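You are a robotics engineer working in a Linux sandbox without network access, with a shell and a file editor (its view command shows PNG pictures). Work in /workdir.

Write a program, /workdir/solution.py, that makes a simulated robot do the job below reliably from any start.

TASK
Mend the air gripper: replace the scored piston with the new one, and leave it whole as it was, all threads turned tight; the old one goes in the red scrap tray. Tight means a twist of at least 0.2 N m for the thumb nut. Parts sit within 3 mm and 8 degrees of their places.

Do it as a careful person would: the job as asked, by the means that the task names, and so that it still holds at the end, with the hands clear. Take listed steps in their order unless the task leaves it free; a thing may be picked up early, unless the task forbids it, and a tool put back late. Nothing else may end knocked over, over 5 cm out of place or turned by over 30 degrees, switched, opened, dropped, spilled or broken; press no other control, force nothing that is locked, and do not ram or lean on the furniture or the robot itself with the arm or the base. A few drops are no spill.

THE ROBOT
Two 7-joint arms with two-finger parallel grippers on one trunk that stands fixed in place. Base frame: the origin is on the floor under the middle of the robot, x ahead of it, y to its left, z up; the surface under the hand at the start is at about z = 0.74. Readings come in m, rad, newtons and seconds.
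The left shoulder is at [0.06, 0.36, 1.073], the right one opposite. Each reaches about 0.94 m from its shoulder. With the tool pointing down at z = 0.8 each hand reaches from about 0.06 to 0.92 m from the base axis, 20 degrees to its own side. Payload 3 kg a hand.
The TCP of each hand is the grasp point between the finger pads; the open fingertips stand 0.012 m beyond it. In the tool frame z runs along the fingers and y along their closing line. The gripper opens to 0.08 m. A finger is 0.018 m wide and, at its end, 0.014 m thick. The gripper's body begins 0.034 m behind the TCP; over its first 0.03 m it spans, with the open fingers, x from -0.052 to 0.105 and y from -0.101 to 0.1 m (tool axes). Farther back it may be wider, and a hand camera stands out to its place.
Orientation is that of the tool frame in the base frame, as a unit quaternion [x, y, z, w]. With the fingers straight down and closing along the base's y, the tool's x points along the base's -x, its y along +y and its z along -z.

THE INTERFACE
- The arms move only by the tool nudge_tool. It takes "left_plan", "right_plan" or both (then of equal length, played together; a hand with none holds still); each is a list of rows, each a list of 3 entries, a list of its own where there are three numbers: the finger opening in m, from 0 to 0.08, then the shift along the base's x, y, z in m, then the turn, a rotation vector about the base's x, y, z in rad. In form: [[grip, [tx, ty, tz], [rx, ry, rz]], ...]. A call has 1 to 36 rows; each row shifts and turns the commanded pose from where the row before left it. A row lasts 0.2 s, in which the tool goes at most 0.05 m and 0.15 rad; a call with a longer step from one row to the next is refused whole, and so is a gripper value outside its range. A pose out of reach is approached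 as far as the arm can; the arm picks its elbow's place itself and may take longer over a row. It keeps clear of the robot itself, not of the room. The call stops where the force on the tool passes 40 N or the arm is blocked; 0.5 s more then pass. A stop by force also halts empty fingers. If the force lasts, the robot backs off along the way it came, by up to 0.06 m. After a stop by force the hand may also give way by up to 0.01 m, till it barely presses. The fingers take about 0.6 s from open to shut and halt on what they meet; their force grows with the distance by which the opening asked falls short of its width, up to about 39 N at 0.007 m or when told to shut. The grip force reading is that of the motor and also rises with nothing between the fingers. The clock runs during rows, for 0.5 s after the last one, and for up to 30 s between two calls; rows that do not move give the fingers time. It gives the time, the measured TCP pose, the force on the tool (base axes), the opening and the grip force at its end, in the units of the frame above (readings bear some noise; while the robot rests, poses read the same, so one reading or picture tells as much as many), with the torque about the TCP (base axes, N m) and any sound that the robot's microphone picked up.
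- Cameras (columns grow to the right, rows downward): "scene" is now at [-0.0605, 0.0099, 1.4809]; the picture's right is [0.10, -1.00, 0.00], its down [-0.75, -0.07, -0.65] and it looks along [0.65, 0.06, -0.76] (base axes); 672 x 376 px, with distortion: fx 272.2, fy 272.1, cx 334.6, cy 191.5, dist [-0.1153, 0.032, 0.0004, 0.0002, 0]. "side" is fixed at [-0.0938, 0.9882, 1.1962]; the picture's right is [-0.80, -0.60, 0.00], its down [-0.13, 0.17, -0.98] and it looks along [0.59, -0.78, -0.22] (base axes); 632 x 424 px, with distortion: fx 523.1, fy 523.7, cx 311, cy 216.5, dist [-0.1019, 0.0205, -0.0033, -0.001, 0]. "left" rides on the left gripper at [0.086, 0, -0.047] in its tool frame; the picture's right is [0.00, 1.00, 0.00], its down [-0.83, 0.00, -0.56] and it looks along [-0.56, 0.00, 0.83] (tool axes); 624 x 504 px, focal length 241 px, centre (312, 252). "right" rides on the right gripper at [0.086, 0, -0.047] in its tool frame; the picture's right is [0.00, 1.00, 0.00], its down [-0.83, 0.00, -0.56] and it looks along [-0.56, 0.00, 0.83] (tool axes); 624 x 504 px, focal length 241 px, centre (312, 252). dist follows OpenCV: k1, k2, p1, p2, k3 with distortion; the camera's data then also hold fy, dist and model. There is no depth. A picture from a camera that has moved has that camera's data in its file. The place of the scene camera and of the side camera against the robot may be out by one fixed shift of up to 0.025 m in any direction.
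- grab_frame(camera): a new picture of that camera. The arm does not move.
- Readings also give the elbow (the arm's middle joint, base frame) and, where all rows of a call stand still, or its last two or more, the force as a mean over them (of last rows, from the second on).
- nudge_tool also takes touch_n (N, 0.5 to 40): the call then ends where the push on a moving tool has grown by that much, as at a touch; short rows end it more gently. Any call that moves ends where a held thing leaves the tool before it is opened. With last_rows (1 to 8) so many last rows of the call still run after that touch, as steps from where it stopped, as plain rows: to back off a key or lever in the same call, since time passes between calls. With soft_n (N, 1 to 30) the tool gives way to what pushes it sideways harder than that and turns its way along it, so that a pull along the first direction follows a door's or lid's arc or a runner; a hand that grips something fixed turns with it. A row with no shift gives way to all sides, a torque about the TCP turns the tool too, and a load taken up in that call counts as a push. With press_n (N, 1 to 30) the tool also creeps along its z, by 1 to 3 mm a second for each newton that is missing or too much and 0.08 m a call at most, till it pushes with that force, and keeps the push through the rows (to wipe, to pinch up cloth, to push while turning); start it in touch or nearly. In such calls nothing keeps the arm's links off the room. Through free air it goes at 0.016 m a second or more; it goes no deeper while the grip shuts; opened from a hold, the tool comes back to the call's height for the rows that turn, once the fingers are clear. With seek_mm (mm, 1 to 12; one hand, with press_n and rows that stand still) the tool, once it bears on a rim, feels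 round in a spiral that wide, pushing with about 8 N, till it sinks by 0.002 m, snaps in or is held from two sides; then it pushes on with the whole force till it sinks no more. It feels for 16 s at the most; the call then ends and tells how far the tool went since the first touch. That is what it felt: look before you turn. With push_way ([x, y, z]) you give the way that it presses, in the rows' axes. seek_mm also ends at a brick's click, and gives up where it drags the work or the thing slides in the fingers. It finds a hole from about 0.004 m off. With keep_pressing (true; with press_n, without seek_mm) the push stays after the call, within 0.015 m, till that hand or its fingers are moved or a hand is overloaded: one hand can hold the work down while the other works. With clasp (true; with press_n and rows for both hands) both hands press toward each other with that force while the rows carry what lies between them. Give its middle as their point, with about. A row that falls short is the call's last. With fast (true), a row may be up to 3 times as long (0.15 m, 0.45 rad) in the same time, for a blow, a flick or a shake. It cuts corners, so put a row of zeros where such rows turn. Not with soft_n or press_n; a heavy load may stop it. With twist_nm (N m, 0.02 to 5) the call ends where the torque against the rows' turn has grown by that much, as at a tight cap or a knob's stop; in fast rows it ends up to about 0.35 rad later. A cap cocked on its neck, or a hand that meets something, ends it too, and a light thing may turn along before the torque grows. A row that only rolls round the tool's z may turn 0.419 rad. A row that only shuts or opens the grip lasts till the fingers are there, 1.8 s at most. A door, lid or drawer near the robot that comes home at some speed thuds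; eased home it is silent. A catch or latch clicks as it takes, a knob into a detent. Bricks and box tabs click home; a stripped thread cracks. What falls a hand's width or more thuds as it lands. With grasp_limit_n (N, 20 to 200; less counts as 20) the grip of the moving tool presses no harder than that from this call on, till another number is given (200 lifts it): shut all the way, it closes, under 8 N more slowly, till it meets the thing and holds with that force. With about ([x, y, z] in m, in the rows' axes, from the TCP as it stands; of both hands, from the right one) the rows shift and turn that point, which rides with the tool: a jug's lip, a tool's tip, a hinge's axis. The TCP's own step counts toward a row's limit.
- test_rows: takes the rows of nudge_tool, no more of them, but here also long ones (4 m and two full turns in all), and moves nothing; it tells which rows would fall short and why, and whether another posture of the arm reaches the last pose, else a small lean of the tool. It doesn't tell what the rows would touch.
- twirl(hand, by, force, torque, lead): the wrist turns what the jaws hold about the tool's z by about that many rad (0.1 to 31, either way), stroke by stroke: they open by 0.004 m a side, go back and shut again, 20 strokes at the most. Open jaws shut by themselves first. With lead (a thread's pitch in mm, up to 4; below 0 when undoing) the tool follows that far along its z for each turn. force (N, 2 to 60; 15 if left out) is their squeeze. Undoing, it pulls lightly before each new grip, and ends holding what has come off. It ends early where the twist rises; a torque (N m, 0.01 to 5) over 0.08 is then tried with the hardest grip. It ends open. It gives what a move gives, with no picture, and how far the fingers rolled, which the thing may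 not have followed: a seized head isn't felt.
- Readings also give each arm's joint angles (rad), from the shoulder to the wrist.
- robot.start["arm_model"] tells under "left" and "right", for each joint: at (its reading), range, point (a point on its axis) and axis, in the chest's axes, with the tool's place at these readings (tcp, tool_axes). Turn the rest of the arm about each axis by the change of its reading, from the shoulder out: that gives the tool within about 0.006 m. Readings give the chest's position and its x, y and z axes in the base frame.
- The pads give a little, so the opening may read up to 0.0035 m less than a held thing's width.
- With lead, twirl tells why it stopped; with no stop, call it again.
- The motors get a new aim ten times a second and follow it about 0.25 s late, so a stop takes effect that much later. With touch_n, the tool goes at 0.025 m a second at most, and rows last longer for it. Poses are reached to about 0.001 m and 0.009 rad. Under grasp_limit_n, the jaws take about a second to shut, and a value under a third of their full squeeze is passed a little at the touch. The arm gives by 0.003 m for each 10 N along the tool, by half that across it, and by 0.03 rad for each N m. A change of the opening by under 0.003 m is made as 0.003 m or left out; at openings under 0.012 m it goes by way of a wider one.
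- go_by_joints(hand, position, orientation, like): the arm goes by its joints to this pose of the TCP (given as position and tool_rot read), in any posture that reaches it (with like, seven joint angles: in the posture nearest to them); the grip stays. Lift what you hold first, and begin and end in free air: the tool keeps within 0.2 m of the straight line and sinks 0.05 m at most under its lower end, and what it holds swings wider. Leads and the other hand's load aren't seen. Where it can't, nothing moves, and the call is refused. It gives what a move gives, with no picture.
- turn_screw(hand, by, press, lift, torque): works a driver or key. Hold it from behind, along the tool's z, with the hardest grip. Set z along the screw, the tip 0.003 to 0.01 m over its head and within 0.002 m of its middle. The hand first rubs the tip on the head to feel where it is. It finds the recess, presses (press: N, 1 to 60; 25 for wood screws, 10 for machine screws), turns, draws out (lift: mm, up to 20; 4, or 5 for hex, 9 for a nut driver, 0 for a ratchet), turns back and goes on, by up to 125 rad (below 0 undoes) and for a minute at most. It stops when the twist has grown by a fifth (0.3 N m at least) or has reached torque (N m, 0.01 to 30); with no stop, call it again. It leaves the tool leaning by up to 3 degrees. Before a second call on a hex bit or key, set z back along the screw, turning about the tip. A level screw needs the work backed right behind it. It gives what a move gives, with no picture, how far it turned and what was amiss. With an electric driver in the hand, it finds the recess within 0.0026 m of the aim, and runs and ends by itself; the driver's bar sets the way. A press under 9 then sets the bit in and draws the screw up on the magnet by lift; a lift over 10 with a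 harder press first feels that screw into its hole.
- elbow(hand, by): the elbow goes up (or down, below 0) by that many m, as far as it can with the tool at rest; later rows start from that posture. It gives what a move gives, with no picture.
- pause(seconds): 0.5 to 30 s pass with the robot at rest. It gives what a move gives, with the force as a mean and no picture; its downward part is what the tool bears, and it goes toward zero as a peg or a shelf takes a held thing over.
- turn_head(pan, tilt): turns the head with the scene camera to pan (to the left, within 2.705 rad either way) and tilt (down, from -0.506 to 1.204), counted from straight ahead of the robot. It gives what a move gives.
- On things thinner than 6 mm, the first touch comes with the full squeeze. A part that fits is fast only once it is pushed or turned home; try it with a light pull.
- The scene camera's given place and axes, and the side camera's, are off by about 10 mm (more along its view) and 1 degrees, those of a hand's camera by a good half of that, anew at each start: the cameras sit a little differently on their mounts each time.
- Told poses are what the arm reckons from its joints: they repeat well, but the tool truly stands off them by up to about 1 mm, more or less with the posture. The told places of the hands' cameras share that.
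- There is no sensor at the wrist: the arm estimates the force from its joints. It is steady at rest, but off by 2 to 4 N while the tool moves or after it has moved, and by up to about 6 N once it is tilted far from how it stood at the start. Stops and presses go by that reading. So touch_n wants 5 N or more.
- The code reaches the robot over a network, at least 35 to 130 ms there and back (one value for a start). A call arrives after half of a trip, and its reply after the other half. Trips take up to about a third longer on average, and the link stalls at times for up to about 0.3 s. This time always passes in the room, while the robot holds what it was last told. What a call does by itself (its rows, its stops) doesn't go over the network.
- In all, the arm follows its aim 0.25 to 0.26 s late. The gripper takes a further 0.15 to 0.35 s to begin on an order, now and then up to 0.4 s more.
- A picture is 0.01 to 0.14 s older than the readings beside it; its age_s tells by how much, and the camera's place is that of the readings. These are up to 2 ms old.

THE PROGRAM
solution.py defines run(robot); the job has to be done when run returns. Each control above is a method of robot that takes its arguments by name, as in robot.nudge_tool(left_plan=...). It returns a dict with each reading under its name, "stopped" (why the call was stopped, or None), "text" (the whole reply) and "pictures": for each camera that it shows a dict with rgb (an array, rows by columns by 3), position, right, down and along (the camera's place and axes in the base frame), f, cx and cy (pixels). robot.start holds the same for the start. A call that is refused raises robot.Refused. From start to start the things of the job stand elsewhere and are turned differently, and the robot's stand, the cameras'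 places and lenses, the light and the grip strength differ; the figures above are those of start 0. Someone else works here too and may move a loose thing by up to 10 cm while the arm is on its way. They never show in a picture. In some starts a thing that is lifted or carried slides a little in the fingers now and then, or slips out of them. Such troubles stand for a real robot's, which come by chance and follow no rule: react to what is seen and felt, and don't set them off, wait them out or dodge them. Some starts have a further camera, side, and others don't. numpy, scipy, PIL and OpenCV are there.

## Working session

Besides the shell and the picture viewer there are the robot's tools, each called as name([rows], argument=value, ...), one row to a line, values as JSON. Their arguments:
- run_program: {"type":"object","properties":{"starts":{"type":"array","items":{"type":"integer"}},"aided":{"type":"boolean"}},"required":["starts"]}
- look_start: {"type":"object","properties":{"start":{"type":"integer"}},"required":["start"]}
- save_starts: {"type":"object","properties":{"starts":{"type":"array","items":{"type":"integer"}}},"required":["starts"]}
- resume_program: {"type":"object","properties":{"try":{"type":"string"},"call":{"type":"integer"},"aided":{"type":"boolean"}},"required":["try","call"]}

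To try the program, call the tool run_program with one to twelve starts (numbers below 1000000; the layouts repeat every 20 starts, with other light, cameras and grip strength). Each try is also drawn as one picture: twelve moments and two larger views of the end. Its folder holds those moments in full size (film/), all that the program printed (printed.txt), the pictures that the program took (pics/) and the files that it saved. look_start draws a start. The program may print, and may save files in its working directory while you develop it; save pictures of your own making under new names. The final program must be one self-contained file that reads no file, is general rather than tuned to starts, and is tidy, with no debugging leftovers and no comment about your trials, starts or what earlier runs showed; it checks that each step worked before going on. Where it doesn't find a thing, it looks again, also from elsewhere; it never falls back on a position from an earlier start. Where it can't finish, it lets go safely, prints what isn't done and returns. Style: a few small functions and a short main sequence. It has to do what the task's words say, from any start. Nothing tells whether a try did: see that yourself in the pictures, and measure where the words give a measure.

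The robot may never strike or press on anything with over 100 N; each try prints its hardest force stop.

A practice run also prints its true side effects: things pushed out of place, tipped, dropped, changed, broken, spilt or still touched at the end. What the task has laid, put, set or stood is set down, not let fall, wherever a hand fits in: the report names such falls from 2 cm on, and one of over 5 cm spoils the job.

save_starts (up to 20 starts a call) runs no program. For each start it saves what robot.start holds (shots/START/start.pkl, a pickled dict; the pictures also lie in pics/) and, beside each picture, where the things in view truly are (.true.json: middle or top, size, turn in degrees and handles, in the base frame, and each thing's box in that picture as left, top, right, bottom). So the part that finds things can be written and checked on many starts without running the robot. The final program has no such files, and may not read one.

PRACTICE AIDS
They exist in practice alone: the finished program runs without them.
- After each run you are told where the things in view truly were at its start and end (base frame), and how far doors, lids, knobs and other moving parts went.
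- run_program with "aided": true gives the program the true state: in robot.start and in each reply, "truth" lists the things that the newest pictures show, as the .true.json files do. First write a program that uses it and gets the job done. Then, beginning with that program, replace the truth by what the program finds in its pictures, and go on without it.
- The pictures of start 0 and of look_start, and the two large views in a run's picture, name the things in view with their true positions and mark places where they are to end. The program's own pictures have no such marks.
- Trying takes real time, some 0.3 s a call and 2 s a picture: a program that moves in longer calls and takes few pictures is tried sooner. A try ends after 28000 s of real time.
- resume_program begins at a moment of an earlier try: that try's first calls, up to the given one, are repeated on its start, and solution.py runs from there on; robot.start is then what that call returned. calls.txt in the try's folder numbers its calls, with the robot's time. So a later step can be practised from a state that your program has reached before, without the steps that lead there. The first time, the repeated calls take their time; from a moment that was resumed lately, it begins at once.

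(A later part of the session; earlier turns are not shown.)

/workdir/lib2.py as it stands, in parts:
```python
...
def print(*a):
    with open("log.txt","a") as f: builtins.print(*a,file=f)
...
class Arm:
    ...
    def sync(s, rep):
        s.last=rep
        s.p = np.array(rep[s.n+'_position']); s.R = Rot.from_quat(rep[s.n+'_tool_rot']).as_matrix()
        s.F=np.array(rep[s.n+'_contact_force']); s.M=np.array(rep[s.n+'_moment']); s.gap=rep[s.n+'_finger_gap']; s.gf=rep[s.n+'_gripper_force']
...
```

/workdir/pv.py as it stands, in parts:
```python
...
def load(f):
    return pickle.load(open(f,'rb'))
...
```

```bash
cd /workdir && ls && cat lib2.py && cat aided1.py
```

```text
__pycache__
aided1.py
lib0.py
lib1.py
lib2.py
mont.py
pics
pv.py
runs
shots
solution.py
start0
v
import numpy as np, cv2, pickle, time, os, builtins
from scipy.spatial.transform import Rotation as Rot
Z=[0,0,0]
def print(*a):
    with open("log.txt","a") as f: builtins.print(*a,file=f)
DOWN = np.diag([-1.0, 1.0, -1.0])
def rotv(v): return Rot.from_rotvec(v).as_matrix()
def yawed(deg,lean=0): return rotv([0,0,np.radians(deg)])@rotv([0,np.radians(lean),0]) @ DOWN
CAM_P=np.array([0.086,0,-0.047])
NP=[0]
def short(rep):
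    keep=[l for l in rep['text'].split('\n') if not l.startswith(('left','right','chest','head','time','stops so'))]
    s=' | '.join(keep)
    for a,b in (('the force on the tool changed by as much as was asked','TOUCH'),("; the commanded pose now lies on the row's line, as far along as the tool got",''),('; the commanded pose is now the measured one',''),(' (the readings are from after the stop)',''),(' (left hand)',''),(' (right hand)','')): s=s.replace(a,b)
    return s[:300]
class Arm:
    def __init__(s, robot, name):
        s.r, s.n = robot, name
        s.sync(robot.start); s.cp=s.p.copy(); s.cR=s.R.copy()
        s.g = 0.0 if robot.start[name+'_gripper_force']>10 else min(0.08,robot.start[name+'_finger_gap'])
    def sync(s, rep):
        s.last=rep
        s.p = np.array(rep[s.n+'_position']); s.R = Rot.from_quat(rep[s.n+'_tool_rot']).as_matrix()
        s.F=np.array(rep[s.n+'_contact_force']); s.M=np.array(rep[s.n+'_moment']); s.gap=rep[s.n+'_finger_gap']; s.gf=rep[s.n+'_gripper_force']
    def show(s,tag=''):
        l=s.last
        f=lambda v,n=1:'['+' '.join(f'{x:.{n}f}' for x in v)+']'
        print(f"[{tag}] t={l['time']} p={f(s.p*1000)} e={f((s.p-s.cp)*1000)} rv={f(np.degrees(Rot.from_matrix(s.R@DOWN.T).as_rotvec()))} F={f(s.F)} M={f(s.M,2)} gap={s.gap*1000:.1f} gf={s.gf} {short(l)}")
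    def rows(s, rows, **kw):
        rep = s.r.nudge_tool(**{s.n+'_plan': rows}, **kw)
        s.sync(rep)
        for g,t,w in rows:
            s.cp=s.cp+t; s.cR=rotv(w)@s.cR; s.g=g
        if rep['stopped'] and 'on the row' in rep['stopped'] and 'touch_n' in kw: s.cp[2]=s.p[2]
        elif rep['stopped'] or 'press_n' in kw or 'soft_n' in kw: s.cp=s.p.copy(); s.cR=s.R.copy()
        return rep
    def path(s,*pts,g=None,step=0.045,tag='go',free=False,**kw):
        if g is not None: s.g=g
        rows=[]; p0,R0=s.cp,s.cR
        for pt in pts:
            p,R=pt[:2]; st=pt[2] if len(pt)>2 else step
            p=p0 if p is None else np.array(p,float); R=R0 if R is None else R
            d=p-p0; w=Rot.from_matrix(R@R0.T).as_rotvec()
            n = int(max(1,np.ceil(np.linalg.norm(d)/st), np.ceil(np.linalg.norm(w)/0.145)))
            rows+=[[s.g,list(d/n),list(w/n)]]*n; p0,R0=p,R
        for k in range(0,len(rows),36):
            rep=s.rows(rows[k:k+36],**kw)
            if rep['stopped']: break
        s.show(tag)
        if free and not rep['stopped']:
            s.cp=s.cp+0.3*(s.p-s.cp); s.cR=rotv(0.3*Rot.from_matrix(s.R@s.cR.T).as_rotvec())@s.cR
        return rep
    def go(s,p=None,R=None,**kw): return s.path((p,R),**kw)
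    def grip(s,g,**kw):
        rep=s.rows([[g,Z,Z]],**kw); s.show('grip'); return rep
    def pic(s,name,cam=None):
        cam=cam or s.n
        rep=s.r.grab_frame(camera=cam); s.sync(rep)
        p=dict(rep['pictures'][cam]); p['tcp']=s.p.copy(); p['R']=s.R.copy(); p['truth']=rep.get('truth'); p['gap']=s.gap; p['cam']=cam
        NP[0]+=1; name=f'{NP[0]:03d}_{name}'
        pickle.dump(p,open(name+'.pkl','wb'))
        if p['truth']:
            t='; '.join(f"{x['name'].split()[0 if 'p' in x['name'].split()[1][0] else 1]} {[round(v*1000) for v in x['centre']]} y{x.get('yaw'):.0f} t{x.get('tilt')}" for x in p['truth'] if 'centre' in x and x['name']!='leaflet' and changed(x))
            print('  PIC',name,t)
        return p
_seen=set()
def changed(x):
    k=(x['name'],tuple(x['centre']),x['yaw'],x['tilt'])
    if k in _seen: return False
    _seen.add(k); return True
def truth(rep,name):
    return [x for x in rep['truth'] if x['name']==name]
# name: truth name, half height, grasp offset (y, z over the bottom), opening, width, half x, half y, seat (y, bottom z), clear z of the bottom
P={'nut+':('thumb nut',0.0105,0,0.0138,0.04,0.0245,0.013,0.013,0.07,0.8465,0.858),
   'nut-':('thumb nut',0.0105,0,0.0138,0.04,0.0245,0.013,0.013,-0.07,0.8465,0.858),
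   'cover':('cover plate',0.004,0.062,0.0133,0.072,0.0536,0.027,0.085,0,0.83,0.896),
   'jaw+':('gripper jaw',0.039,-0.005,0.052,0.045,0.0238,0.012,0.02,0.0305,0.808,0.84),
   'jaw-':('gripper jaw',0.039,0.005,0.052,0.045,0.0238,0.012,0.02,-0.0305,0.808,0.84),
   'guide':('guide plate',0.017,0,0.0145,0.074,0.054,0.027,0.085,0,0.796,0.86),
   'old':('scored piston',0.03,0,0.046,0.04,0.0132,0.02,0.02,0,0.764,0.806),
   'new':('new piston',0.03,0,0.040,0.04,0.0132,0.02,0.02,0,0.764,0.806)}
class Lost(Exception): pass
def near(pic,n,c):
    L=truth(pic,P[n][0])
    if not L: return None
    return min(L,key=lambda t:np.linalg.norm(np.array(t['centre'])-c))
def holding(A,n): return A.gf>15 and abs(A.gap-P[n][5])<0.004
def lost(A,n):
    print('!!!! LOST',n); A.pic('lost_'+n)
    A.r.pause(seconds=2); A.path((A.cp+[0,0,0.1],None),g=0.08); A.pic('lost2_'+n); A.pic('lost3_'+n,'scene'); raise Lost(n)
def spot(G,n,taken):
    hx,hy=P[n][6:8]; gy=P[n][2]; best=None
    for x in np.arange(0.27,G[0]-0.05,0.01):
        for y in np.arange(-0.25,0.5,0.01):
            d=np.hypot(x-0.06,y+gy-0.36)
            if not 0.3<d<0.72: continue
            ok=True
            for (tx,ty,ax,ay,tall) in taken:
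                if abs(x-tx)<ax+P[n][4]/2+0.045 and abs(y-ty)<ay+hy+0.025: ok=False
                if tall and abs(x-tx)<ax+0.12 and -0.07-ay<ty-y-gy<0.12+ay: ok=False
            c=np.hypot(x-G[0],y-G[1]-P[n][8])
            if ok and (best is None or c<best[0]): best=(c,x,y)
    taken.append((best[1],best[2],hx,hy,n[:3]=='jaw'))
    return np.array(best[1:])
def take(A,n,c,yaw=-90,hi=0.93):
    """c: centre"""
    _,hh,gy,gz,op=P[n][:5]
    for k in range(3):
        g=np.array(c)+[0,gy,gz-hh]
        top=max(g[2]+0.05,c[2]+hh+0.02)
        if k==0: A.path((A.cp*[1,1,0]+[0,0,max(hi,A.cp[2])],None),([g[0],g[1],hi],yawed(yaw)),([g[0],g[1],top],None),g=op,free=True)
        else: A.go([g[0],g[1],top],free=True)
        t=near(A.pic('look_'+n),n,c)
        if t is None: print('not seen'); break
        d=np.linalg.norm(np.array(t['centre'])-c); c=np.array(t['centre'])
        if d>0.003: print('!!!! MOVED',n,d)
        if t['tilt']>8: raise Lost(n)
        if d<0.01: break
    g=c+[0,gy,gz-hh]
    if n[:3] in('cov','jaw','gui'):
        a=(t['yaw'] if t else -90); a=(a+180)%180-180; yaw=a; g=c+rotv([0,0,np.radians(a+90)])@[0,gy,gz-hh]
    A.path(([g[0],g[1],top],yawed(yaw)),(g,None,0.025))
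    A.grip(0)
    if not holding(A,n): print('!!!! MISSED',n); A.pic('missed_'+n); A.grip(op); raise Lost(n)
    A.pic('grip_'+n)
    return g[2]-(c[2]-hh)
def carry(A,n,gz,xy,zend,above,yaw=-90,out=True):
    gy=P[n][2]; zc=P[n][10]+gz; p=A.cp.copy(); q=np.array([xy[0],xy[1]+gy,zend+gz])
    if out:
        mid=p[:2]+[-0.085 if q[0]<p[0]-0.05 else 0,0]
        A.path(([p[0],p[1],zc],None,0.008),([*mid,zc],None,0.025),([q[0],q[1],max(0.82+gz,q[2]+above)],yawed(yaw),0.035),(q+[0,0,above],None,0.03),free=True,tag='carry')
    else:
        A.path((p+[0,0,0.02],None,0.008),([p[0],p[1],zc],None,0.025),([q[0],q[1],zc],yawed(yaw),0.03),free=True,tag='carry')
    if not holding(A,n): lost(A,n)
    t=near(A.pic('over_'+n),n,A.p)
    if t is not None:
        off=np.array(t['centre'])-A.p+[0,gy,gz-P[n][1]]
        print('   in hand',np.round(off*1000,1),t['tilt'])
        if np.abs(off).max()>0.0025 or t['tilt']>2: print('!!!! SLID',n); q=q-off
    A.go([q[0],q[1],A.cp[2]],yawed(yaw)) if np.linalg.norm(A.cp[:2]-q[:2])>0.002 else None
    A.path((q+[0,0,0.004],None,0.005),(q-[0,0,0.004],None,0.002),touch_n=8,tag='down '+n)
    print('   short by',round((A.p[2]-q[2])*1000,1))
    if not holding(A,n): lost(A,n)
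def release(A,n):
    A.grip(P[n][4]); A.go(A.cp+[0,0,0.05],step=0.025,free=True); A.pic('left_'+n)
AS=0.41; E1=[0,0,1e-3]; E2=[0,0,-1e-3]; DZ=0.00125*AS/2/np.pi
def stroke(s,dz):
    return [[0.033,Z,[0,0,s*1e-3]]]+[[0.033,[0,0,(dz-5*s*DZ)/5],[0,0,-s*AS]]]*5+[[0,Z,[0,0,-s*1e-3]]]+[[0,[0,0,s*DZ],[0,0,s*AS]]]*5
def unscrew(L,xy):
    L.path((L.cp*[1,1,0]+[0,0,max(0.93,L.cp[2])],None),([*xy,0.93],yawed(-90-58.7)),([*xy,0.88],None),g=0.036,free=True)
    L.go([*xy,0.8555],step=0.015)
    L.grip(0.0)
    L.rows([[0,[0,0,DZ],[0,0,AS]]]*5); L.show('first')
    for k in range(6):
        L.rows(stroke(1,0.00023)*3); L.show('3 strokes')
    for k in range(8):
        z=L.p[2]; zc=L.cp[2]
        L.rows([[0,[0,0,z+0.0035-zc],Z]]); L.show('pull')
        if L.p[2]-z>0.0022 and L.F[2]>-3.5: break
        L.rows([[0,[0,0,zc-L.cp[2]],Z]]+stroke(1,0.0003))
    t=near(L.pic('off'),'nut+',L.p)
    return L.p[2]-t['centre'][2]+0.0105
def screw(L,hard):
    L.rows([[0,[0,0,-0.002],Z]]+[[0,[0,0,-DZ],[0,0,-AS]]]*5); L.show('first')
    z=L.p[2]
    L.rows([[0,[0,0,z+0.003-L.cp[2]],Z]]); L.show('pull')
    L.rows([[0,[0,0,z-L.cp[2]],Z]]); L.pic('started')
    dz=(0.8555-L.cp[2])/18
    for k in range(5):
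        r=L.rows(stroke(-1,dz)*3); L.show('3 strokes')
        if r['stopped'] or L.gap<0.02: raise Lost('screw')
    L.pic('screwed')
    for k in range(8):
        st=stroke(-1,dz if k<3 else 0)
        L.rows(st[:7]); L.show('back')
        r=L.rows(st[7:],twist_nm=0.35); L.show('stroke')
        if r['stopped']: break
    L.rows([[0,Z,Z]]*3); L.show('rest'); L.pic('tight')
    for k in range(hard):
        L.rows([[0,Z,[0,0,-0.03]]]+[[0,Z,Z]]*2); L.show('more')
    L.grip(0.034); L.pic('tight2')
    L.go(L.cp+[0,0,0.06])
def run(robot):
    t0=time.time()
    try: job(robot)
    except Lost as e: print('ABORT',e)
    print('wall',time.time()-t0)
def job(robot):
    L=Arm(robot,'left'); Rr=Arm(robot,'right')
    Rr.go([0.4,-0.5,1.1])
    L.go([0.45,0.15,1.12],yawed(0,15),free=True); pv=L.pic('survey')
    G=np.array(truth(robot.start,'cover plate')[0]['centre'])[:2]
    N=np.array((truth(pv,'new piston')+truth(robot.start,'new piston'))[0]['centre'])
    T=np.array((truth(pv,'scrap')+truth(robot.start,'scrap'))[0]['top'])
    for k,(yaw,lean,d) in enumerate([(0,0,(-0.02,0,0.93)),(-60,25,(0,0,0.94)),(-150,0,(0,0,0.93))]):
        L.go([G[0]+d[0],G[1]+d[1],d[2]],yawed(yaw,lean),free=True); L.pic(f'cal{k}')
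    L.pic('scene','scene')
    taken=[(G[0],G[1],0.045,0.11,False),(G[0],G[1],0.027,0.085,True),(N[0],N[1],0.02,0.02,True),(T[0],T[1],0.06,0.075,False)]
    at={}
    seat=lambda n:np.array([G[0],G[1]+P[n][8],P[n][9]+P[n][1]])
    for n in ('nut+','nut-','cover','jaw+','jaw-','guide'):
        try:
            gz=unscrew(L,seat(n)[:2]) if n[:3]=='nut' else take(L,n,seat(n))
            xy=spot(G,n,taken)
            carry(L,n,gz,xy,0.74,0.012); release(L,n); at[n]=np.array([*xy,0.74+P[n][1]])
        except Lost:
            if n[:3]=='nut': continue
            gz=take(L,n,seat(n)); carry(L,n,gz,xy,0.74,0.012); release(L,n); at[n]=np.array([*xy,0.74+P[n][1]])
    print('MARK open')
    A=L
    if G[1]<0.12:
        L.go(L.cp*[1,1,0]+[0,0,0.95]); L.go([0.45,0.35,1.0]); A=Rr
    for k in range(2):
        try:
            gz=take(A,'old',seat('old')); carry(A,'old',gz,T[:2]+([-0.025,0.04] if A is L else [0,0]),0.744,0.012); release(A,'old'); break
        except Lost: pass
    if A is Rr: Rr.go(Rr.cp*[1,1,0]+[0,0,0.95]); Rr.go([0.4,-0.5,1.1])
    at['new']=N
    for n in ('new','guide','jaw-','jaw+','cover','nut-','nut+'):
        if n not in at: continue
        for k in range(2):
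            try:
                yaw=-90
                if n=='new' and N[0]>G[0]+0.05: yaw=0 if abs(N[1]-G[1])<0.03 else -10
                gz=take(L,n,at[n],yaw)
                carry(L,n,gz,seat(n)[:2],P[n][9],0,-90+58.7 if n[:3]=='nut' else -90,False); break
            except Lost:
                if k: raise
        if n[:3]=='nut': screw(L,0 if n=='nut-' or G[0]>0.6 else 14)
        else: release(L,n)
    L.go([*G,0.95],yawed(-60)); L.pic('end')
```

```bash
cd /workdir && python3 - <<'E'
s=open('lib2.py').read()
s=s.replace("rep=s.r.grab_frame(camera=cam); s.sync(rep)","rep=s.r.grab_frame(camera=cam)")
s=s.replace("p['truth']=rep.get('truth')","p['truth']=rep.get('truth') or []")
open('lib2.py','w').write(s)
s=open('aided1.py').read()
s=s.replace("    except Lost as e: print('ABORT',e)\n","    except Lost as e: print('ABORT',e)\n    except Exception:\n        import traceback; print(traceback.format_exc())\n")
open('aided1.py','w').write(s)
E
cat > /tmp/smoke.py <<'E'
import sys,pickle,numpy as np,os
from scipy.spatial.transform import Rotation as Rot
os.chdir('/tmp')
src=open('/workdir/lib2.py').read()+open('/workdir/aided1.py').read()
st=pickle.load(open('/workdir/shots/0/start.pkl','rb'))
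print(st.keys())
E
python3 /tmp/smoke.py; ls runs; ls runs/009_start19; cat runs/009_start19/log.txt | head -50
```

```text
dict_keys(['stopped', 'text', 'time', 'left_position', 'left_tool_rot', 'left_contact_force', 'left_moment', 'left_finger_gap', 'left_gripper_force', 'left_joint angles', 'left_elbow', 'right_position', 'right_tool_rot', 'right_contact_force', 'right_moment', 'right_finger_gap', 'right_gripper_force', 'right_joint angles', 'right_elbow', 'chest position', 'chest axes', 'head pan, tilt', 'pictures', 'arm_model'])
002_start19
003_start19
004_start19
005_start19
006_start19
006_start2
006_start4
007_start1
007_start10
007_start12
007_start19
007_start39
007_start5
008_start19
009_start19
010_start0
010_start10
010_start13
010_start14
010_start15
010_start17
010_start19
010_start2
010_start3
010_start5
010_start6
010_start8
calls.txt
down_guide.pkl
down_old.pkl
end.pkl
film
film.png
got_cover.pkl
got_guide.pkl
got_jaw-1.pkl
got_jaw1.pkl
got_new.pkl
got_nut-1.pkl
got_nut1.pkl
in_cover.pkl
in_guide.pkl
in_jaw-1.pkl
in_jaw1.pkl
in_new.pkl
log.txt
over_cover.pkl
over_guide.pkl
over_jaw-1.pkl
over_jaw1.pkl
over_new.pkl
over_nut-1.pkl
over_nut1.pkl
pics
printed.txt
screwed.pkl
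solution.py
started.pkl
tight.pkl
tight2.pkl
[go] t=185.8 p=[570.4 50.2 880.0] e=[0.4 0.2 0.0] rv=[-0.1 -0.1 -90.2] F=[0.0 -0.3 0.2] M=[0.05 0.05 0.07] gap=74.8 gf=0.1 
[go] t=186.8 p=[570.6 49.6 812.4] e=[0.6 -0.4 -0.1] rv=[-0.1 0.0 -89.8] F=[-0.4 -1.8 -0.1] M=[0.11 0.07 0.12] gap=74.8 gf=0.1 
[grip] t=188.6 p=[570.1 49.8 812.1] e=[0.1 -0.2 -0.4] rv=[-0.1 -0.3 -89.8] F=[1.1 -0.9 -0.8] M=[-0.25 -0.01 0.13] gap=54.0 gf=46.6 
[go] t=190.2 p=[570.4 50.0 880.3] e=[0.4 0.0 0.3] rv=[-0.0 -0.1 -90.0] F=[0.7 0.1 -5.6] M=[0.11 0.00 -0.01] gap=54.0 gf=45.8 
[go] t=193.4 p=[569.9 350.7 766.6] e=[-0.1 0.7 0.1] rv=[0.1 -0.4 -89.8] F=[0.2 -0.8 -4.7] M=[0.10 0.00 0.09] gap=54.0 gf=45.5 
[down] t=195.0 p=[570.9 350.9 756.5] e=[0.0 0.0 0.0] rv=[0.0 -0.1 -89.8] F=[0.6 1.1 -6.1] M=[-0.10 -0.02 0.08] gap=54.0 gf=45.6 stopped in row 4 (left hand): the force on the tool changed by as much as was asked; the commanded pose now lies on the row's line, as far along as the tool got
[grip] t=196.2 p=[571.0 350.8 756.6] e=[0.1 -0.1 0.1] rv=[0.1 -0.3 -89.8] F=[0.3 0.1 -0.2] M=[-0.02 0.01 0.14] gap=74.8 gf=0.0 
  TRUTH down_guide new [633, 198, 770] y156 t0; guide [571, 351, 757] y-90 t0; wedge [571, 350, 761] y-90 t0; jaw [411, 129, 779] y-90 t0; jaw [410, 210, 779] y90 t0; cover [310, 50, 744] y-91 t0; nut [410, -51, 750] y-136 t0; nut [410, -110, 750] y-45 t0
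[go] t=197.8 p=[569.2 349.2 910.0] e=[-0.8 -0.8 -0.0] rv=[0.1 -0.3 -89.8] F=[0.8 -0.4 -1.5] M=[-0.02 0.06 -0.06] gap=74.8 gf=0.0 
[go] t=199.8 p=[569.4 49.5 888.9] e=[-0.6 -0.5 -1.1] rv=[0.1 0.0 -89.8] F=[0.9 0.1 -0.7] M=[0.03 0.03 0.06] gap=39.8 gf=0.1 
[go] t=200.9 p=[569.8 48.8 810.9] e=[-0.2 -1.2 -0.1] rv=[0.0 0.0 -89.8] F=[0.1 0.1 0.0] M=[-0.03 0.11 0.07] gap=39.8 gf=0.1 
[grip] t=202.1 p=[569.6 49.0 810.6] e=[-0.4 -1.0 -0.4] rv=[-0.1 0.1 -89.8] F=[-0.1 0.6 -0.7] M=[-0.13 0.04 0.08] gap=13.2 gf=45.8 
[go] t=203.6 p=[569.3 49.4 859.2] e=[-0.7 -0.6 -0.8] rv=[-0.1 0.1 -89.8] F=[0.5 -0.4 -3.2] M=[0.14 0.14 0.05] gap=13.2 gf=46.3 
[go] t=206.2 p=[569.7 -121.6 796.4] e=[-0.3 -1.6 -0.6] rv=[0.0 0.0 -89.8] F=[0.8 -0.2 -2.5] M=[-0.01 0.09 0.04] gap=13.2 gf=46.4 
[down] t=207.5 p=[570.1 -121.7 793.3] e=[0.0 0.0 0.0] rv=[-0.1 0.1 -89.8] F=[-0.1 -1.7 -0.8] M=[0.21 -0.01 -0.01] gap=13.2 gf=46.4 stopped in row 3 (left hand): the force on the tool changed by as much as was asked; the commanded pose now lies on the row's line, as far along as the tool got
[grip] t=208.7 p=[569.8 -121.2 793.6] e=[-0.3 0.5 0.3] rv=[0.3 0.3 -89.8] F=[0.1 -3.3 0.2] M=[0.33 0.05 0.04] gap=40.0 gf=0.0 
  TRUTH down_old scored [571, -120, 770] y-90 t0
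[go] t=210.2 p=[569.1 -118.8 909.3] e=[-0.9 1.2 -0.7] rv=[0.0 0.1 -89.9] F=[1.6 -0.2 0.3] M=[0.05 0.14 0.08] gap=40.0 gf=0.1 
[go] t=213.6 p=[632.9 199.9 786.3] e=[-0.1 1.9 -0.7] rv=[-0.0 -0.0 -90.0] F=[2.0 0.0 -0.4] M=[0.04 0.27 0.01] gap=40.0 gf=0.1 
[grip] t=214.8 p=[632.8 199.1 786.3] e=[-0.2 1.1 -0.7] rv=[0.1 -0.1 -90.0] F=[2.6 -0.2 0.0] M=[-0.01 0.21 -0.03] gap=13.2 gf=45.5 
[go] t=215.8 p=[632.8 199.3 816.1] e=[-0.2 1.3 -0.9] rv=[-0.0 -0.0 -90.0] F=[0.0 0.7 -1.3] M=[-0.04 -0.06 0.04] gap=13.2 gf=45.4 
  TRUTH got_new new [633, 199, 800] y156 t0
[go] t=218.6 p=[570.0 50.9 850.5] e=[0.0 0.9 -0.5] rv=[0.1 -0.1 -90.0] F=[0.9 -0.6 -1.0] M=[0.07 0.14 0.05] gap=13.2 gf=45.8 
  TRUTH over_new new [570, 50, 834] y156 t0
[insert new] t=222.1 p=[570.5 50.7 810.2] e=[0.0 0.0 0.0] rv=[-0.0 -0.0 -90.0] F=[-0.6 -1.4 -0.2] M=[0.19 -0.03 0.06] gap=13.2 gf=45.7 stopped in row 12 (left hand): the force on the tool changed by as much as was asked; the commanded pose now lies on the row's line, as far along as the tool got
   short by -0.8
[grip] t=223.4 p=[569.4 50.9 810.2] e=[-1.1 0.2 0.0] rv=[0.1 -0.1 -90.0] F=[-0.1 -1.2 -0.1] M=[0.13 -0.02 0.07] gap=40.0 gf=0.0 
  TRUTH in_new new [570, 50, 794] y156 t0
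[go] t=226.8 p=[569.1 351.1 757.0] e=[-0.9 1.1 0.5] rv=[0.1 -0.1 -90.0] F=[1.3 -1.2 0.4] M=[0.16 0.14 0.05] gap=75.0 gf=0.1 
[grip] t=228.6 p=[568.9 351.0 756.2] e=[-1.1 1.0 -0.3] rv=[0.1 -0.1 -90.1] F=[0.3 -2.6 2.3] M=[0.52 0.06 0.18] gap=54.0 gf=46.2 
[go] t=229.9 p=[568.4 351.5 786.0] e=[-1.6 1.5 -0.5] rv=[0.1 -0.1 -90.0] F=[1.0 -1.5 -5.6] M=[0.10 0.05 -0.04] gap=54.0 gf=46.0 
  TRUTH got_guide guide [569, 351, 787] y-90 t0; wedge [569, 351, 790] y-90 t0
[go] t=233.0 p=[569.0 50.5 873.9] e=[-1.0 0.5 -0.6] rv=[0.1 -0.1 -90.1] F=[1.3 -0.5 -4.9] M=[0.03 0.13 0.19] gap=54.0 gf=46.2 
  TRUTH over_guide guide [569, 50, 875] y-90 t0; wedge [569, 50, 878] y-90 t0
[insert guide] t=237.4 p=[569.4 50.7 812.4] e=[0.0 0.0 0.0] rv=[0.1 -0.1 -90.0] F=[0.7 -0.8 -4.7] M=[-0.02 0.12 0.16] gap=54.0 gf=45.9 stopped in row 17 (left hand): the force on the tool changed by as much as was asked; the commanded pose now lies on the row's line, as far along as the tool got
   short by -0.1
[grip] t=239.1 p=[568.7 50.9 812.2] e=[-0.7 0.2 -0.2] rv=[0.1 -0.1 -90.0] F=[-0.1 -1.1 0.2] M=[0.11 0.08 0.14] gap=74.8 gf=0.0 
  TRUTH in_guide guide [570, 50, 813] y-90 t0; wedge [570, 50, 820] y-90 t0
[go] t=242.2 p=[409.6 135.4 799.4] e=[-0.4 0.4 -0.6] rv=[0.1 -0.0 -90.1] F=[1.7 -1.0 0.2] M=[0.03 0.24 0.16] gap=44.8 gf=0.1 
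[grip] t=244.0 p=[409.7 135.4 799.6] e=[-0.3 0.4 -0.4] rv=[0.1 -0.1 -90.0] F=[1.8 -0.7 1.4] M=[0.02 0.09 0.18] gap=23.8 gf=46.1 
[go] t=245.0 p=[409.0 135.0 829.5] e=[-1.0 0.0 -0.5] rv=[0.1 -0.0 -90.0] F=[1.1 -0.8 -3.7] M=[0.10 0.16 -0.01] gap=23.8 gf=45.4 
  TRUTH got_jaw-1 jaw [409, 129, 809] y-90 t0
[go] t=247.8 p=[569.4 25.7 897.7] e=[-0.6 0.7 -0.3] rv=[0.1 -0.1 -90.0] F=[0.3 1.1 -1.6] M=[-0.06 0.12 0.00] gap=23.8 gf=45.7 
  TRUTH over_jaw-1 jaw [570, 19, 877] y-90 t0
[insert jaw-1] t=250.9 p=[569.7 25.0 867.6] e=[0.0 0.0 0.0] rv=[0.1 -0.1 -90.0] F=[0.8 -0.4 -3.3] M=[0.08 0.15 0.12] gap=23.8 gf=46.1 stopped in row 9 (left hand): the force on the tool changed by as much as was asked; the commanded pose now lies on the row's line, as far along as the tool got
   short by -0.4
[grip] t=252.4 p=[569.8 24.9 867.8] e=[0.1 -0.1 0.2] rv=[0.1 -0.1 -90.0] F=[0.8 -0.5 -0.6] M=[0.08 0.13 0.14] gap=44.8 gf=0.1 
  TRUTH in_jaw-1 jaw [570, 19, 847] y-90 t0
[go] t=255.5 p=[409.6 205.8 800.0] e=[-0.4 0.8 -0.0] rv=[-0.1 0.1 -90.1] F=[1.3 -0.1 0.8] M=[0.09 0.15 0.12] gap=44.8 gf=0.1 
[grip] t=257.1 p=[409.6 205.7 800.0] e=[-0.4 0.7 -0.0] rv=[-0.1 0.1 -90.1] F=[1.3 0.0 1.0] M=[0.08 0.14 0.12] gap=23.8 gf=45.6 
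```

```bash
cd /workdir && tail -42 runs/009_start19/log.txt | cut -c1-260; tail -30 runs/009_start19/calls.txt | cut -c1-150
```

```text
  TRUTH started cover [568, 69, 850] y-91 t2; nut [570, 120, 866] y107 t0
[3 strokes] t=395.2 p=[570.2 120.6 872.8] e=[-0.4 0.1 0.9] rv=[-0.2 0.2 -148.9] F=[-0.6 2.4 2.2] M=[-0.17 0.21 0.13] gap=24.8 gf=46.2 
[3 strokes] t=403.0 p=[570.0 120.2 870.9] e=[-0.6 -0.3 0.3] rv=[-0.0 0.2 -149.3] F=[0.7 -0.2 3.1] M=[0.08 0.22 0.08] gap=24.8 gf=46.0 
[3 strokes] t=410.9 p=[570.6 121.0 869.3] e=[0.0 0.5 -0.1] rv=[-0.2 0.5 -149.3] F=[-0.6 -0.2 3.9] M=[0.02 0.18 -0.01] gap=25.2 gf=46.1 
[3 strokes] t=418.7 p=[569.9 120.0 868.3] e=[-0.7 -0.5 0.1] rv=[0.2 0.2 -149.1] F=[-0.9 -1.2 2.9] M=[-0.04 0.08 0.12] gap=25.0 gf=45.6 
[3 strokes] t=425.0 p=[570.5 121.2 867.3] e=[0.0 0.0 0.0] rv=[-0.7 0.3 -110.8] F=[1.8 1.4 -0.3] M=[-0.07 0.20 0.04] gap=32.8 gf=0.0 stopped in row 28 (left hand): the force on the tool passed its limit at 40 N (the readings are from after the stop); the comman
  TRUTH screwed new [570, 51, 794] y158 t1; wedge [570, 51, 820] y-88 t2; jaw [573, 31, 847] y-87 t32; jaw [570, 87, 847] y91 t0; cover [572, 68, 851] y-86 t1; nut [571, 120, 866] y-47 t1
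[back] t=427.6 p=[570.9 121.0 867.6] e=[0.4 -0.2 0.3] rv=[-0.3 -0.1 6.7] F=[0.9 -0.3 0.8] M=[0.04 0.15 0.00] gap=25.0 gf=45.7 
[stroke] t=429.3 p=[570.4 121.1 868.1] e=[-0.1 -0.1 1.2] rv=[-0.3 0.1 -111.1] F=[-1.0 -0.8 2.3] M=[0.14 -0.13 -0.06] gap=25.0 gf=46.0 
[back] t=430.5 p=[570.2 121.6 867.6] e=[0.0 0.0 0.0] rv=[-0.1 0.1 -102.5] F=[1.2 -0.2 0.1] M=[0.06 0.26 0.11] gap=33.0 gf=0.0 stopped in row 3 (left hand): the force on the tool passed its limit at 40 N (the readings are from after the stop); the commanded pos
[stroke] t=432.2 p=[570.0 121.2 868.0] e=[-0.2 -0.4 0.8] rv=[-0.1 -0.3 139.8] F=[2.1 -0.3 3.0] M=[0.02 0.20 0.07] gap=25.0 gf=46.1 
[back] t=434.8 p=[570.5 121.8 867.4] e=[0.3 0.2 0.2] rv=[-0.4 0.3 -102.3] F=[0.4 0.8 -0.6] M=[-0.08 0.06 0.12] gap=25.2 gf=45.6 
[stroke] t=436.5 p=[570.4 121.0 867.5] e=[0.2 -0.6 0.7] rv=[0.1 -0.6 139.8] F=[-0.3 -2.2 1.8] M=[0.13 0.06 0.03] gap=25.2 gf=46.3 
[back] t=438.2 p=[570.3 121.6 867.4] e=[0.0 0.0 0.0] rv=[-0.5 0.5 -153.9] F=[0.2 -0.7 -0.8] M=[0.20 0.08 0.07] gap=33.2 gf=0.0 stopped in row 6 (left hand): the force on the tool passed its limit at 40 N (the readings are from after the stop); the commanded po
[stroke] t=440.1 p=[570.5 121.5 868.2] e=[0.2 -0.1 1.2] rv=[-0.1 -0.1 88.2] F=[0.5 0.9 1.6] M=[0.08 0.10 -0.06] gap=25.2 gf=46.1 
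[back] t=442.6 p=[570.4 121.8 867.8] e=[0.1 0.2 0.8] rv=[-0.2 0.3 -153.8] F=[0.8 -0.7 3.7] M=[0.06 0.13 0.08] gap=25.2 gf=45.6 
[stroke] t=444.2 p=[570.4 121.1 868.0] e=[0.1 -0.5 1.4] rv=[-0.5 -0.5 88.1] F=[-0.4 1.6 5.1] M=[0.07 0.12 -0.06] gap=25.2 gf=46.2 
[back] t=445.8 p=[570.0 121.6 867.7] e=[0.0 0.0 0.0] rv=[-0.3 -0.4 91.5] F=[2.1 0.0 1.5] M=[0.13 0.19 -0.02] gap=33.2 gf=0.1 stopped in row 3 (left hand): the force on the tool passed its limit at 40 N (the readings are from after the stop); the commanded pose
[stroke] t=447.3 p=[570.4 121.0 868.4] e=[0.4 -0.6 1.1] rv=[-0.2 -0.4 81.2] F=[0.9 0.3 1.9] M=[0.11 0.22 0.04] gap=25.2 gf=46.2 
[back] t=449.9 p=[570.2 121.3 868.3] e=[0.2 -0.3 1.0] rv=[-0.5 0.8 -161.6] F=[1.3 -1.3 0.6] M=[0.11 0.21 0.05] gap=25.0 gf=46.1 
[stroke] t=451.5 p=[570.1 121.0 868.4] e=[0.1 -0.6 1.5] rv=[-0.5 -0.2 81.0] F=[0.0 -0.8 2.3] M=[0.00 0.10 0.07] gap=25.0 gf=45.9 
[back] t=453.1 p=[570.1 121.6 868.0] e=[0.0 0.0 0.0] rv=[0.0 -0.7 131.4] F=[1.2 -1.2 0.5] M=[0.17 0.14 0.17] gap=33.0 gf=0.0 stopped in row 5 (left hand): the force on the tool passed its limit at 40 N (the readings are from after the stop); the commanded pose
[stroke] t=454.3 p=[569.7 121.7 868.3] e=[-0.4 0.1 0.7] rv=[-0.2 -0.5 80.8] F=[0.3 0.6 -0.3] M=[-0.09 0.12 0.13] gap=25.0 gf=46.0 
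[rest] t=455.5 p=[569.7 121.7 868.3] e=[-0.4 0.1 0.7] rv=[-0.2 -0.5 80.9] F=[-0.1 0.7 -0.2] M=[-0.07 0.14 0.12] gap=25.0 gf=46.1 
  TRUTH tight new [570, 51, 794] y158 t0; wedge [571, 51, 820] y-88 t1; jaw [571, 87, 847] y91 t0; cover [572, 69, 851] y-86 t1; nut [570, 122, 866] y-14 t1
[more] t=456.9 p=[569.9 121.7 868.4] e=[-0.2 0.1 0.8] rv=[-0.4 -0.6 80.9] F=[0.0 0.8 -0.2] M=[-0.12 0.08 0.06] gap=25.0 gf=45.9 
[more] t=458.2 p=[569.8 121.7 868.4] e=[-0.3 0.1 0.8] rv=[-0.4 -0.6 80.9] F=[0.2 0.7 0.0] M=[-0.10 0.06 0.04] gap=25.0 gf=46.7 
[more] t=459.4 p=[569.8 121.7 868.4] e=[-0.3 0.1 0.8] rv=[-0.4 -0.6 80.9] F=[0.4 0.9 0.0] M=[-0.12 0.09 0.04] gap=25.0 gf=45.7 
[more] t=460.7 p=[569.8 121.7 868.4] e=[-0.3 0.1 0.8] rv=[-0.4 -0.6 80.9] F=[0.3 1.0 0.0] M=[-0.11 0.08 0.05] gap=25.0 gf=45.6 
[more] t=461.9 p=[569.8 121.7 868.4] e=[-0.3 0.1 0.8] rv=[-0.4 -0.6 80.9] F=[0.1 0.9 0.0] M=[-0.11 0.07 0.04] gap=25.0 gf=45.8 
[more] t=463.2 p=[569.8 121.7 868.4] e=[-0.3 0.1 0.8] rv=[-0.4 -0.6 80.9] F=[0.1 0.8 -0.1] M=[-0.09 0.08 0.06] gap=25.0 gf=46.2 
[more] t=464.4 p=[569.8 121.7 868.4] e=[-0.3 0.1 0.8] rv=[-0.4 -0.6 80.9] F=[0.2 0.8 0.2] M=[-0.08 0.06 0.05] gap=25.0 gf=46.5 
[more] t=465.9 p=[569.8 121.7 868.4] e=[-0.3 0.1 0.8] rv=[-0.4 -0.6 80.9] F=[0.2 0.9 0.0] M=[-0.11 0.09 0.04] gap=25.0 gf=46.0 
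[more] t=467.1 p=[569.8 121.7 868.4] e=[-0.3 0.1 0.8] rv=[-0.4 -0.6 80.9] F=[0.2 0.9 0.0] M=[-0.13 0.09 0.07] gap=25.0 gf=45.7 
[more] t=468.3 p=[569.8 121.7 868.4] e=[-0.3 0.1 0.8] rv=[-0.4 -0.6 80.9] F=[0.3 0.9 0.0] M=[-0.11 0.10 0.05] gap=25.0 gf=46.0 
[more] t=469.6 p=[569.8 121.7 868.4] e=[-0.3 0.1 0.8] rv=[-0.4 -0.6 80.9] F=[0.1 0.9 0.1] M=[-0.10 0.07 0.07] gap=25.0 gf=45.7 
[more] t=470.9 p=[569.8 121.7 868.4] e=[-0.3 0.1 0.8] rv=[-0.4 -0.6 80.9] F=[0.2 0.9 0.1] M=[-0.11 0.06 0.05] gap=25.0 gf=45.8 
[grip] t=471.9 p=[569.8 121.7 868.4] e=[-0.3 0.1 0.8] rv=[-0.4 -0.6 80.9] F=[0.2 0.9 -0.1] M=[-0.13 0.08 0.05] gap=36.0 gf=0.0 
  TRUTH tight2 new [570, 51, 794] y157 t0; cover [571, 69, 851] y-86 t1; nut [570, 122, 866] y-15 t1
[go] t=473.1 p=[570.1 122.2 948.1] e=[0.0 0.6 0.5] rv=[-0.4 -0.5 80.9] F=[1.3 1.1 -0.4] M=[-0.06 0.14 -0.06] gap=36.0 gf=0.1 
  TRUTH end cover [571, 69, 851] y-86 t2; nut [570, 122, 866] y-15 t2
wall 821.776603937149
203 434.8 s nudge_tool
204 436.5 s nudge_tool
205 438.2 s nudge_tool
206 440.1 s nudge_tool
207 442.6 s nudge_tool
208 444.2 s nudge_tool
209 445.8 s nudge_tool
210 447.3 s nudge_tool
211 449.9 s nudge_tool
212 451.5 s nudge_tool
213 453.1 s nudge_tool
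214 454.3 s nudge_tool
215 455.5 s nudge_tool
216 455.7 s grab_frame
217 456.9 s nudge_tool
218 458.2 s nudge_tool
219 459.4 s nudge_tool
220 460.7 s nudge_tool
221 461.9 s nudge_tool
222 463.2 s nudge_tool
223 464.4 s nudge_tool
224 465.9 s nudge_tool
225 467.1 s nudge_tool
226 468.3 s nudge_tool
227 469.6 s nudge_tool
228 470.9 s nudge_tool
229 471.9 s nudge_tool
230 472.0 s grab_frame
231 473.1 s nudge_tool
232 473.2 s grab_frame
```

```bash
cd /workdir && cat > mock.py <<'E'
import sys,pickle,numpy as np,os,json,copy,glob
from scipy.spatial.transform import Rotation as Rot
class Mock:
    class Refused(Exception): pass
    def __init__(s,n):
        s.start=pickle.load(open(f'/workdir/shots/{n}/start.pkl','rb'))
        T=[]
        for f in glob.glob(f'/workdir/shots/{n}/pics/*.true.json'):
            j=json.load(open(f)); j=j if isinstance(j,list) else j.get('things',j)
            T+=j
        s.T=T; s.start['truth']=T; s.st=dict(s.start); s.st['time']=0; s.n=0
    def nudge_tool(s,left_plan=None,right_plan=None,**kw):
        for h,pl in(('left',left_plan),('right',right_plan)):
            if pl is None: continue
            assert 1<=len(pl)<=36
            p=np.array(s.st[h+'_position']); R=Rot.from_quat(s.st[h+'_tool_rot'])
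            for g,t,w in pl:
                assert 0<=g<=0.08 and np.linalg.norm(t)<=0.05 and (np.linalg.norm(w)<=0.15 or (np.linalg.norm(w[:2])<0.01 and abs(w[2])<=0.419)),(g,t,w)
                p=p+t; R=Rot.from_rotvec(w)*R; s.st['time']+=0.2
            s.st[h+'_position']=list(p); s.st[h+'_tool_rot']=list(R.as_quat()); s.st[h+'_finger_gap']=max(g,0.0245); s.st[h+'_gripper_force']=46 if g==0 else 0
        s.st['time']=round(s.st['time']+0.6,1); s.n+=1
        return dict(s.st,stopped=None,text='')
    def grab_frame(s,camera): return dict(pictures={camera:s.start['pictures'][camera]},truth=s.T,stopped=None,text='')
    def pause(s,seconds): return dict(s.st,stopped=None,text='')
if __name__=='__main__':
    os.makedirs('/tmp/mock',exist_ok=True); src=open('/workdir/solution.py').read(); os.chdir('/tmp/mock'); os.system('rm -f *')
    g={}; exec(src,g)
    if 'holding' in g: g['holding']=lambda *a:True
    if 'near' in g: g['near']=lambda pic,n,c:dict(centre=list(c),yaw=-90,tilt=0)
    m=Mock(int(sys.argv[1])); g['run'](m); print(m.n,m.st['time'])
E
cat lib2.py aided1.py > solution.py; python3 mock.py 0; tail -5 /tmp/mock/log.txt | cut -c1-200; grep -c . /tmp/mock/log.txt; grep -n Trace -A12 /tmp/mock/log.txt; cat shots/0/pics/000_scene.true.json | head -c 600
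```

```text
190 469.4
  PIC 065_tight2 
[go] t=466.0 p=[570.0 220.0 915.5] e=[0.0 0.0 0.0] rv=[-0.0 -0.0 -172.8] F=[0.0 0.0 0.0] M=[0.00 0.00 0.00] gap=34.0 gf=0 
[go] t=469.4 p=[570.0 150.0 950.0] e=[0.0 0.0 0.0] rv=[-0.0 0.0 -60.0] F=[0.0 0.0 0.0] M=[0.00 0.00 0.00] gap=34.0 gf=0 
  PIC 066_end 
wall 0.15603876113891602
294
{"time_s": 0.0, "things": [{"name": "new piston", "centre": [0.652, 0.164, 0.77], "size": [0.04, 0.04, 0.06], "yaw": 118.0, "tilt": 0, "foot_top_z": [0.74, 0.8]}, {"name": "guide plate", "centre": [0.57, 0.15, 0.813], "size": [0.17, 0.054, 0.034], "yaw": -90.0, "tilt": 0, "foot_top_z": [0.796, 0.83], "box": [290, 173, 343, 191]}, {"name": "brass wedge", "centre": [0.57, 0.15, 0.82], "size": [0.036, 0.024, 0.017], "yaw": -90.0, "tilt": 0, "foot_top_z": [0.811, 0.828]}, {"name": "gripper jaw", "centre": [0.57, 0.119, 0.847], "size": [0.039, 0.024, 0.078], "yaw": -90.0, "tilt": 0, "foot_top_z": [
```

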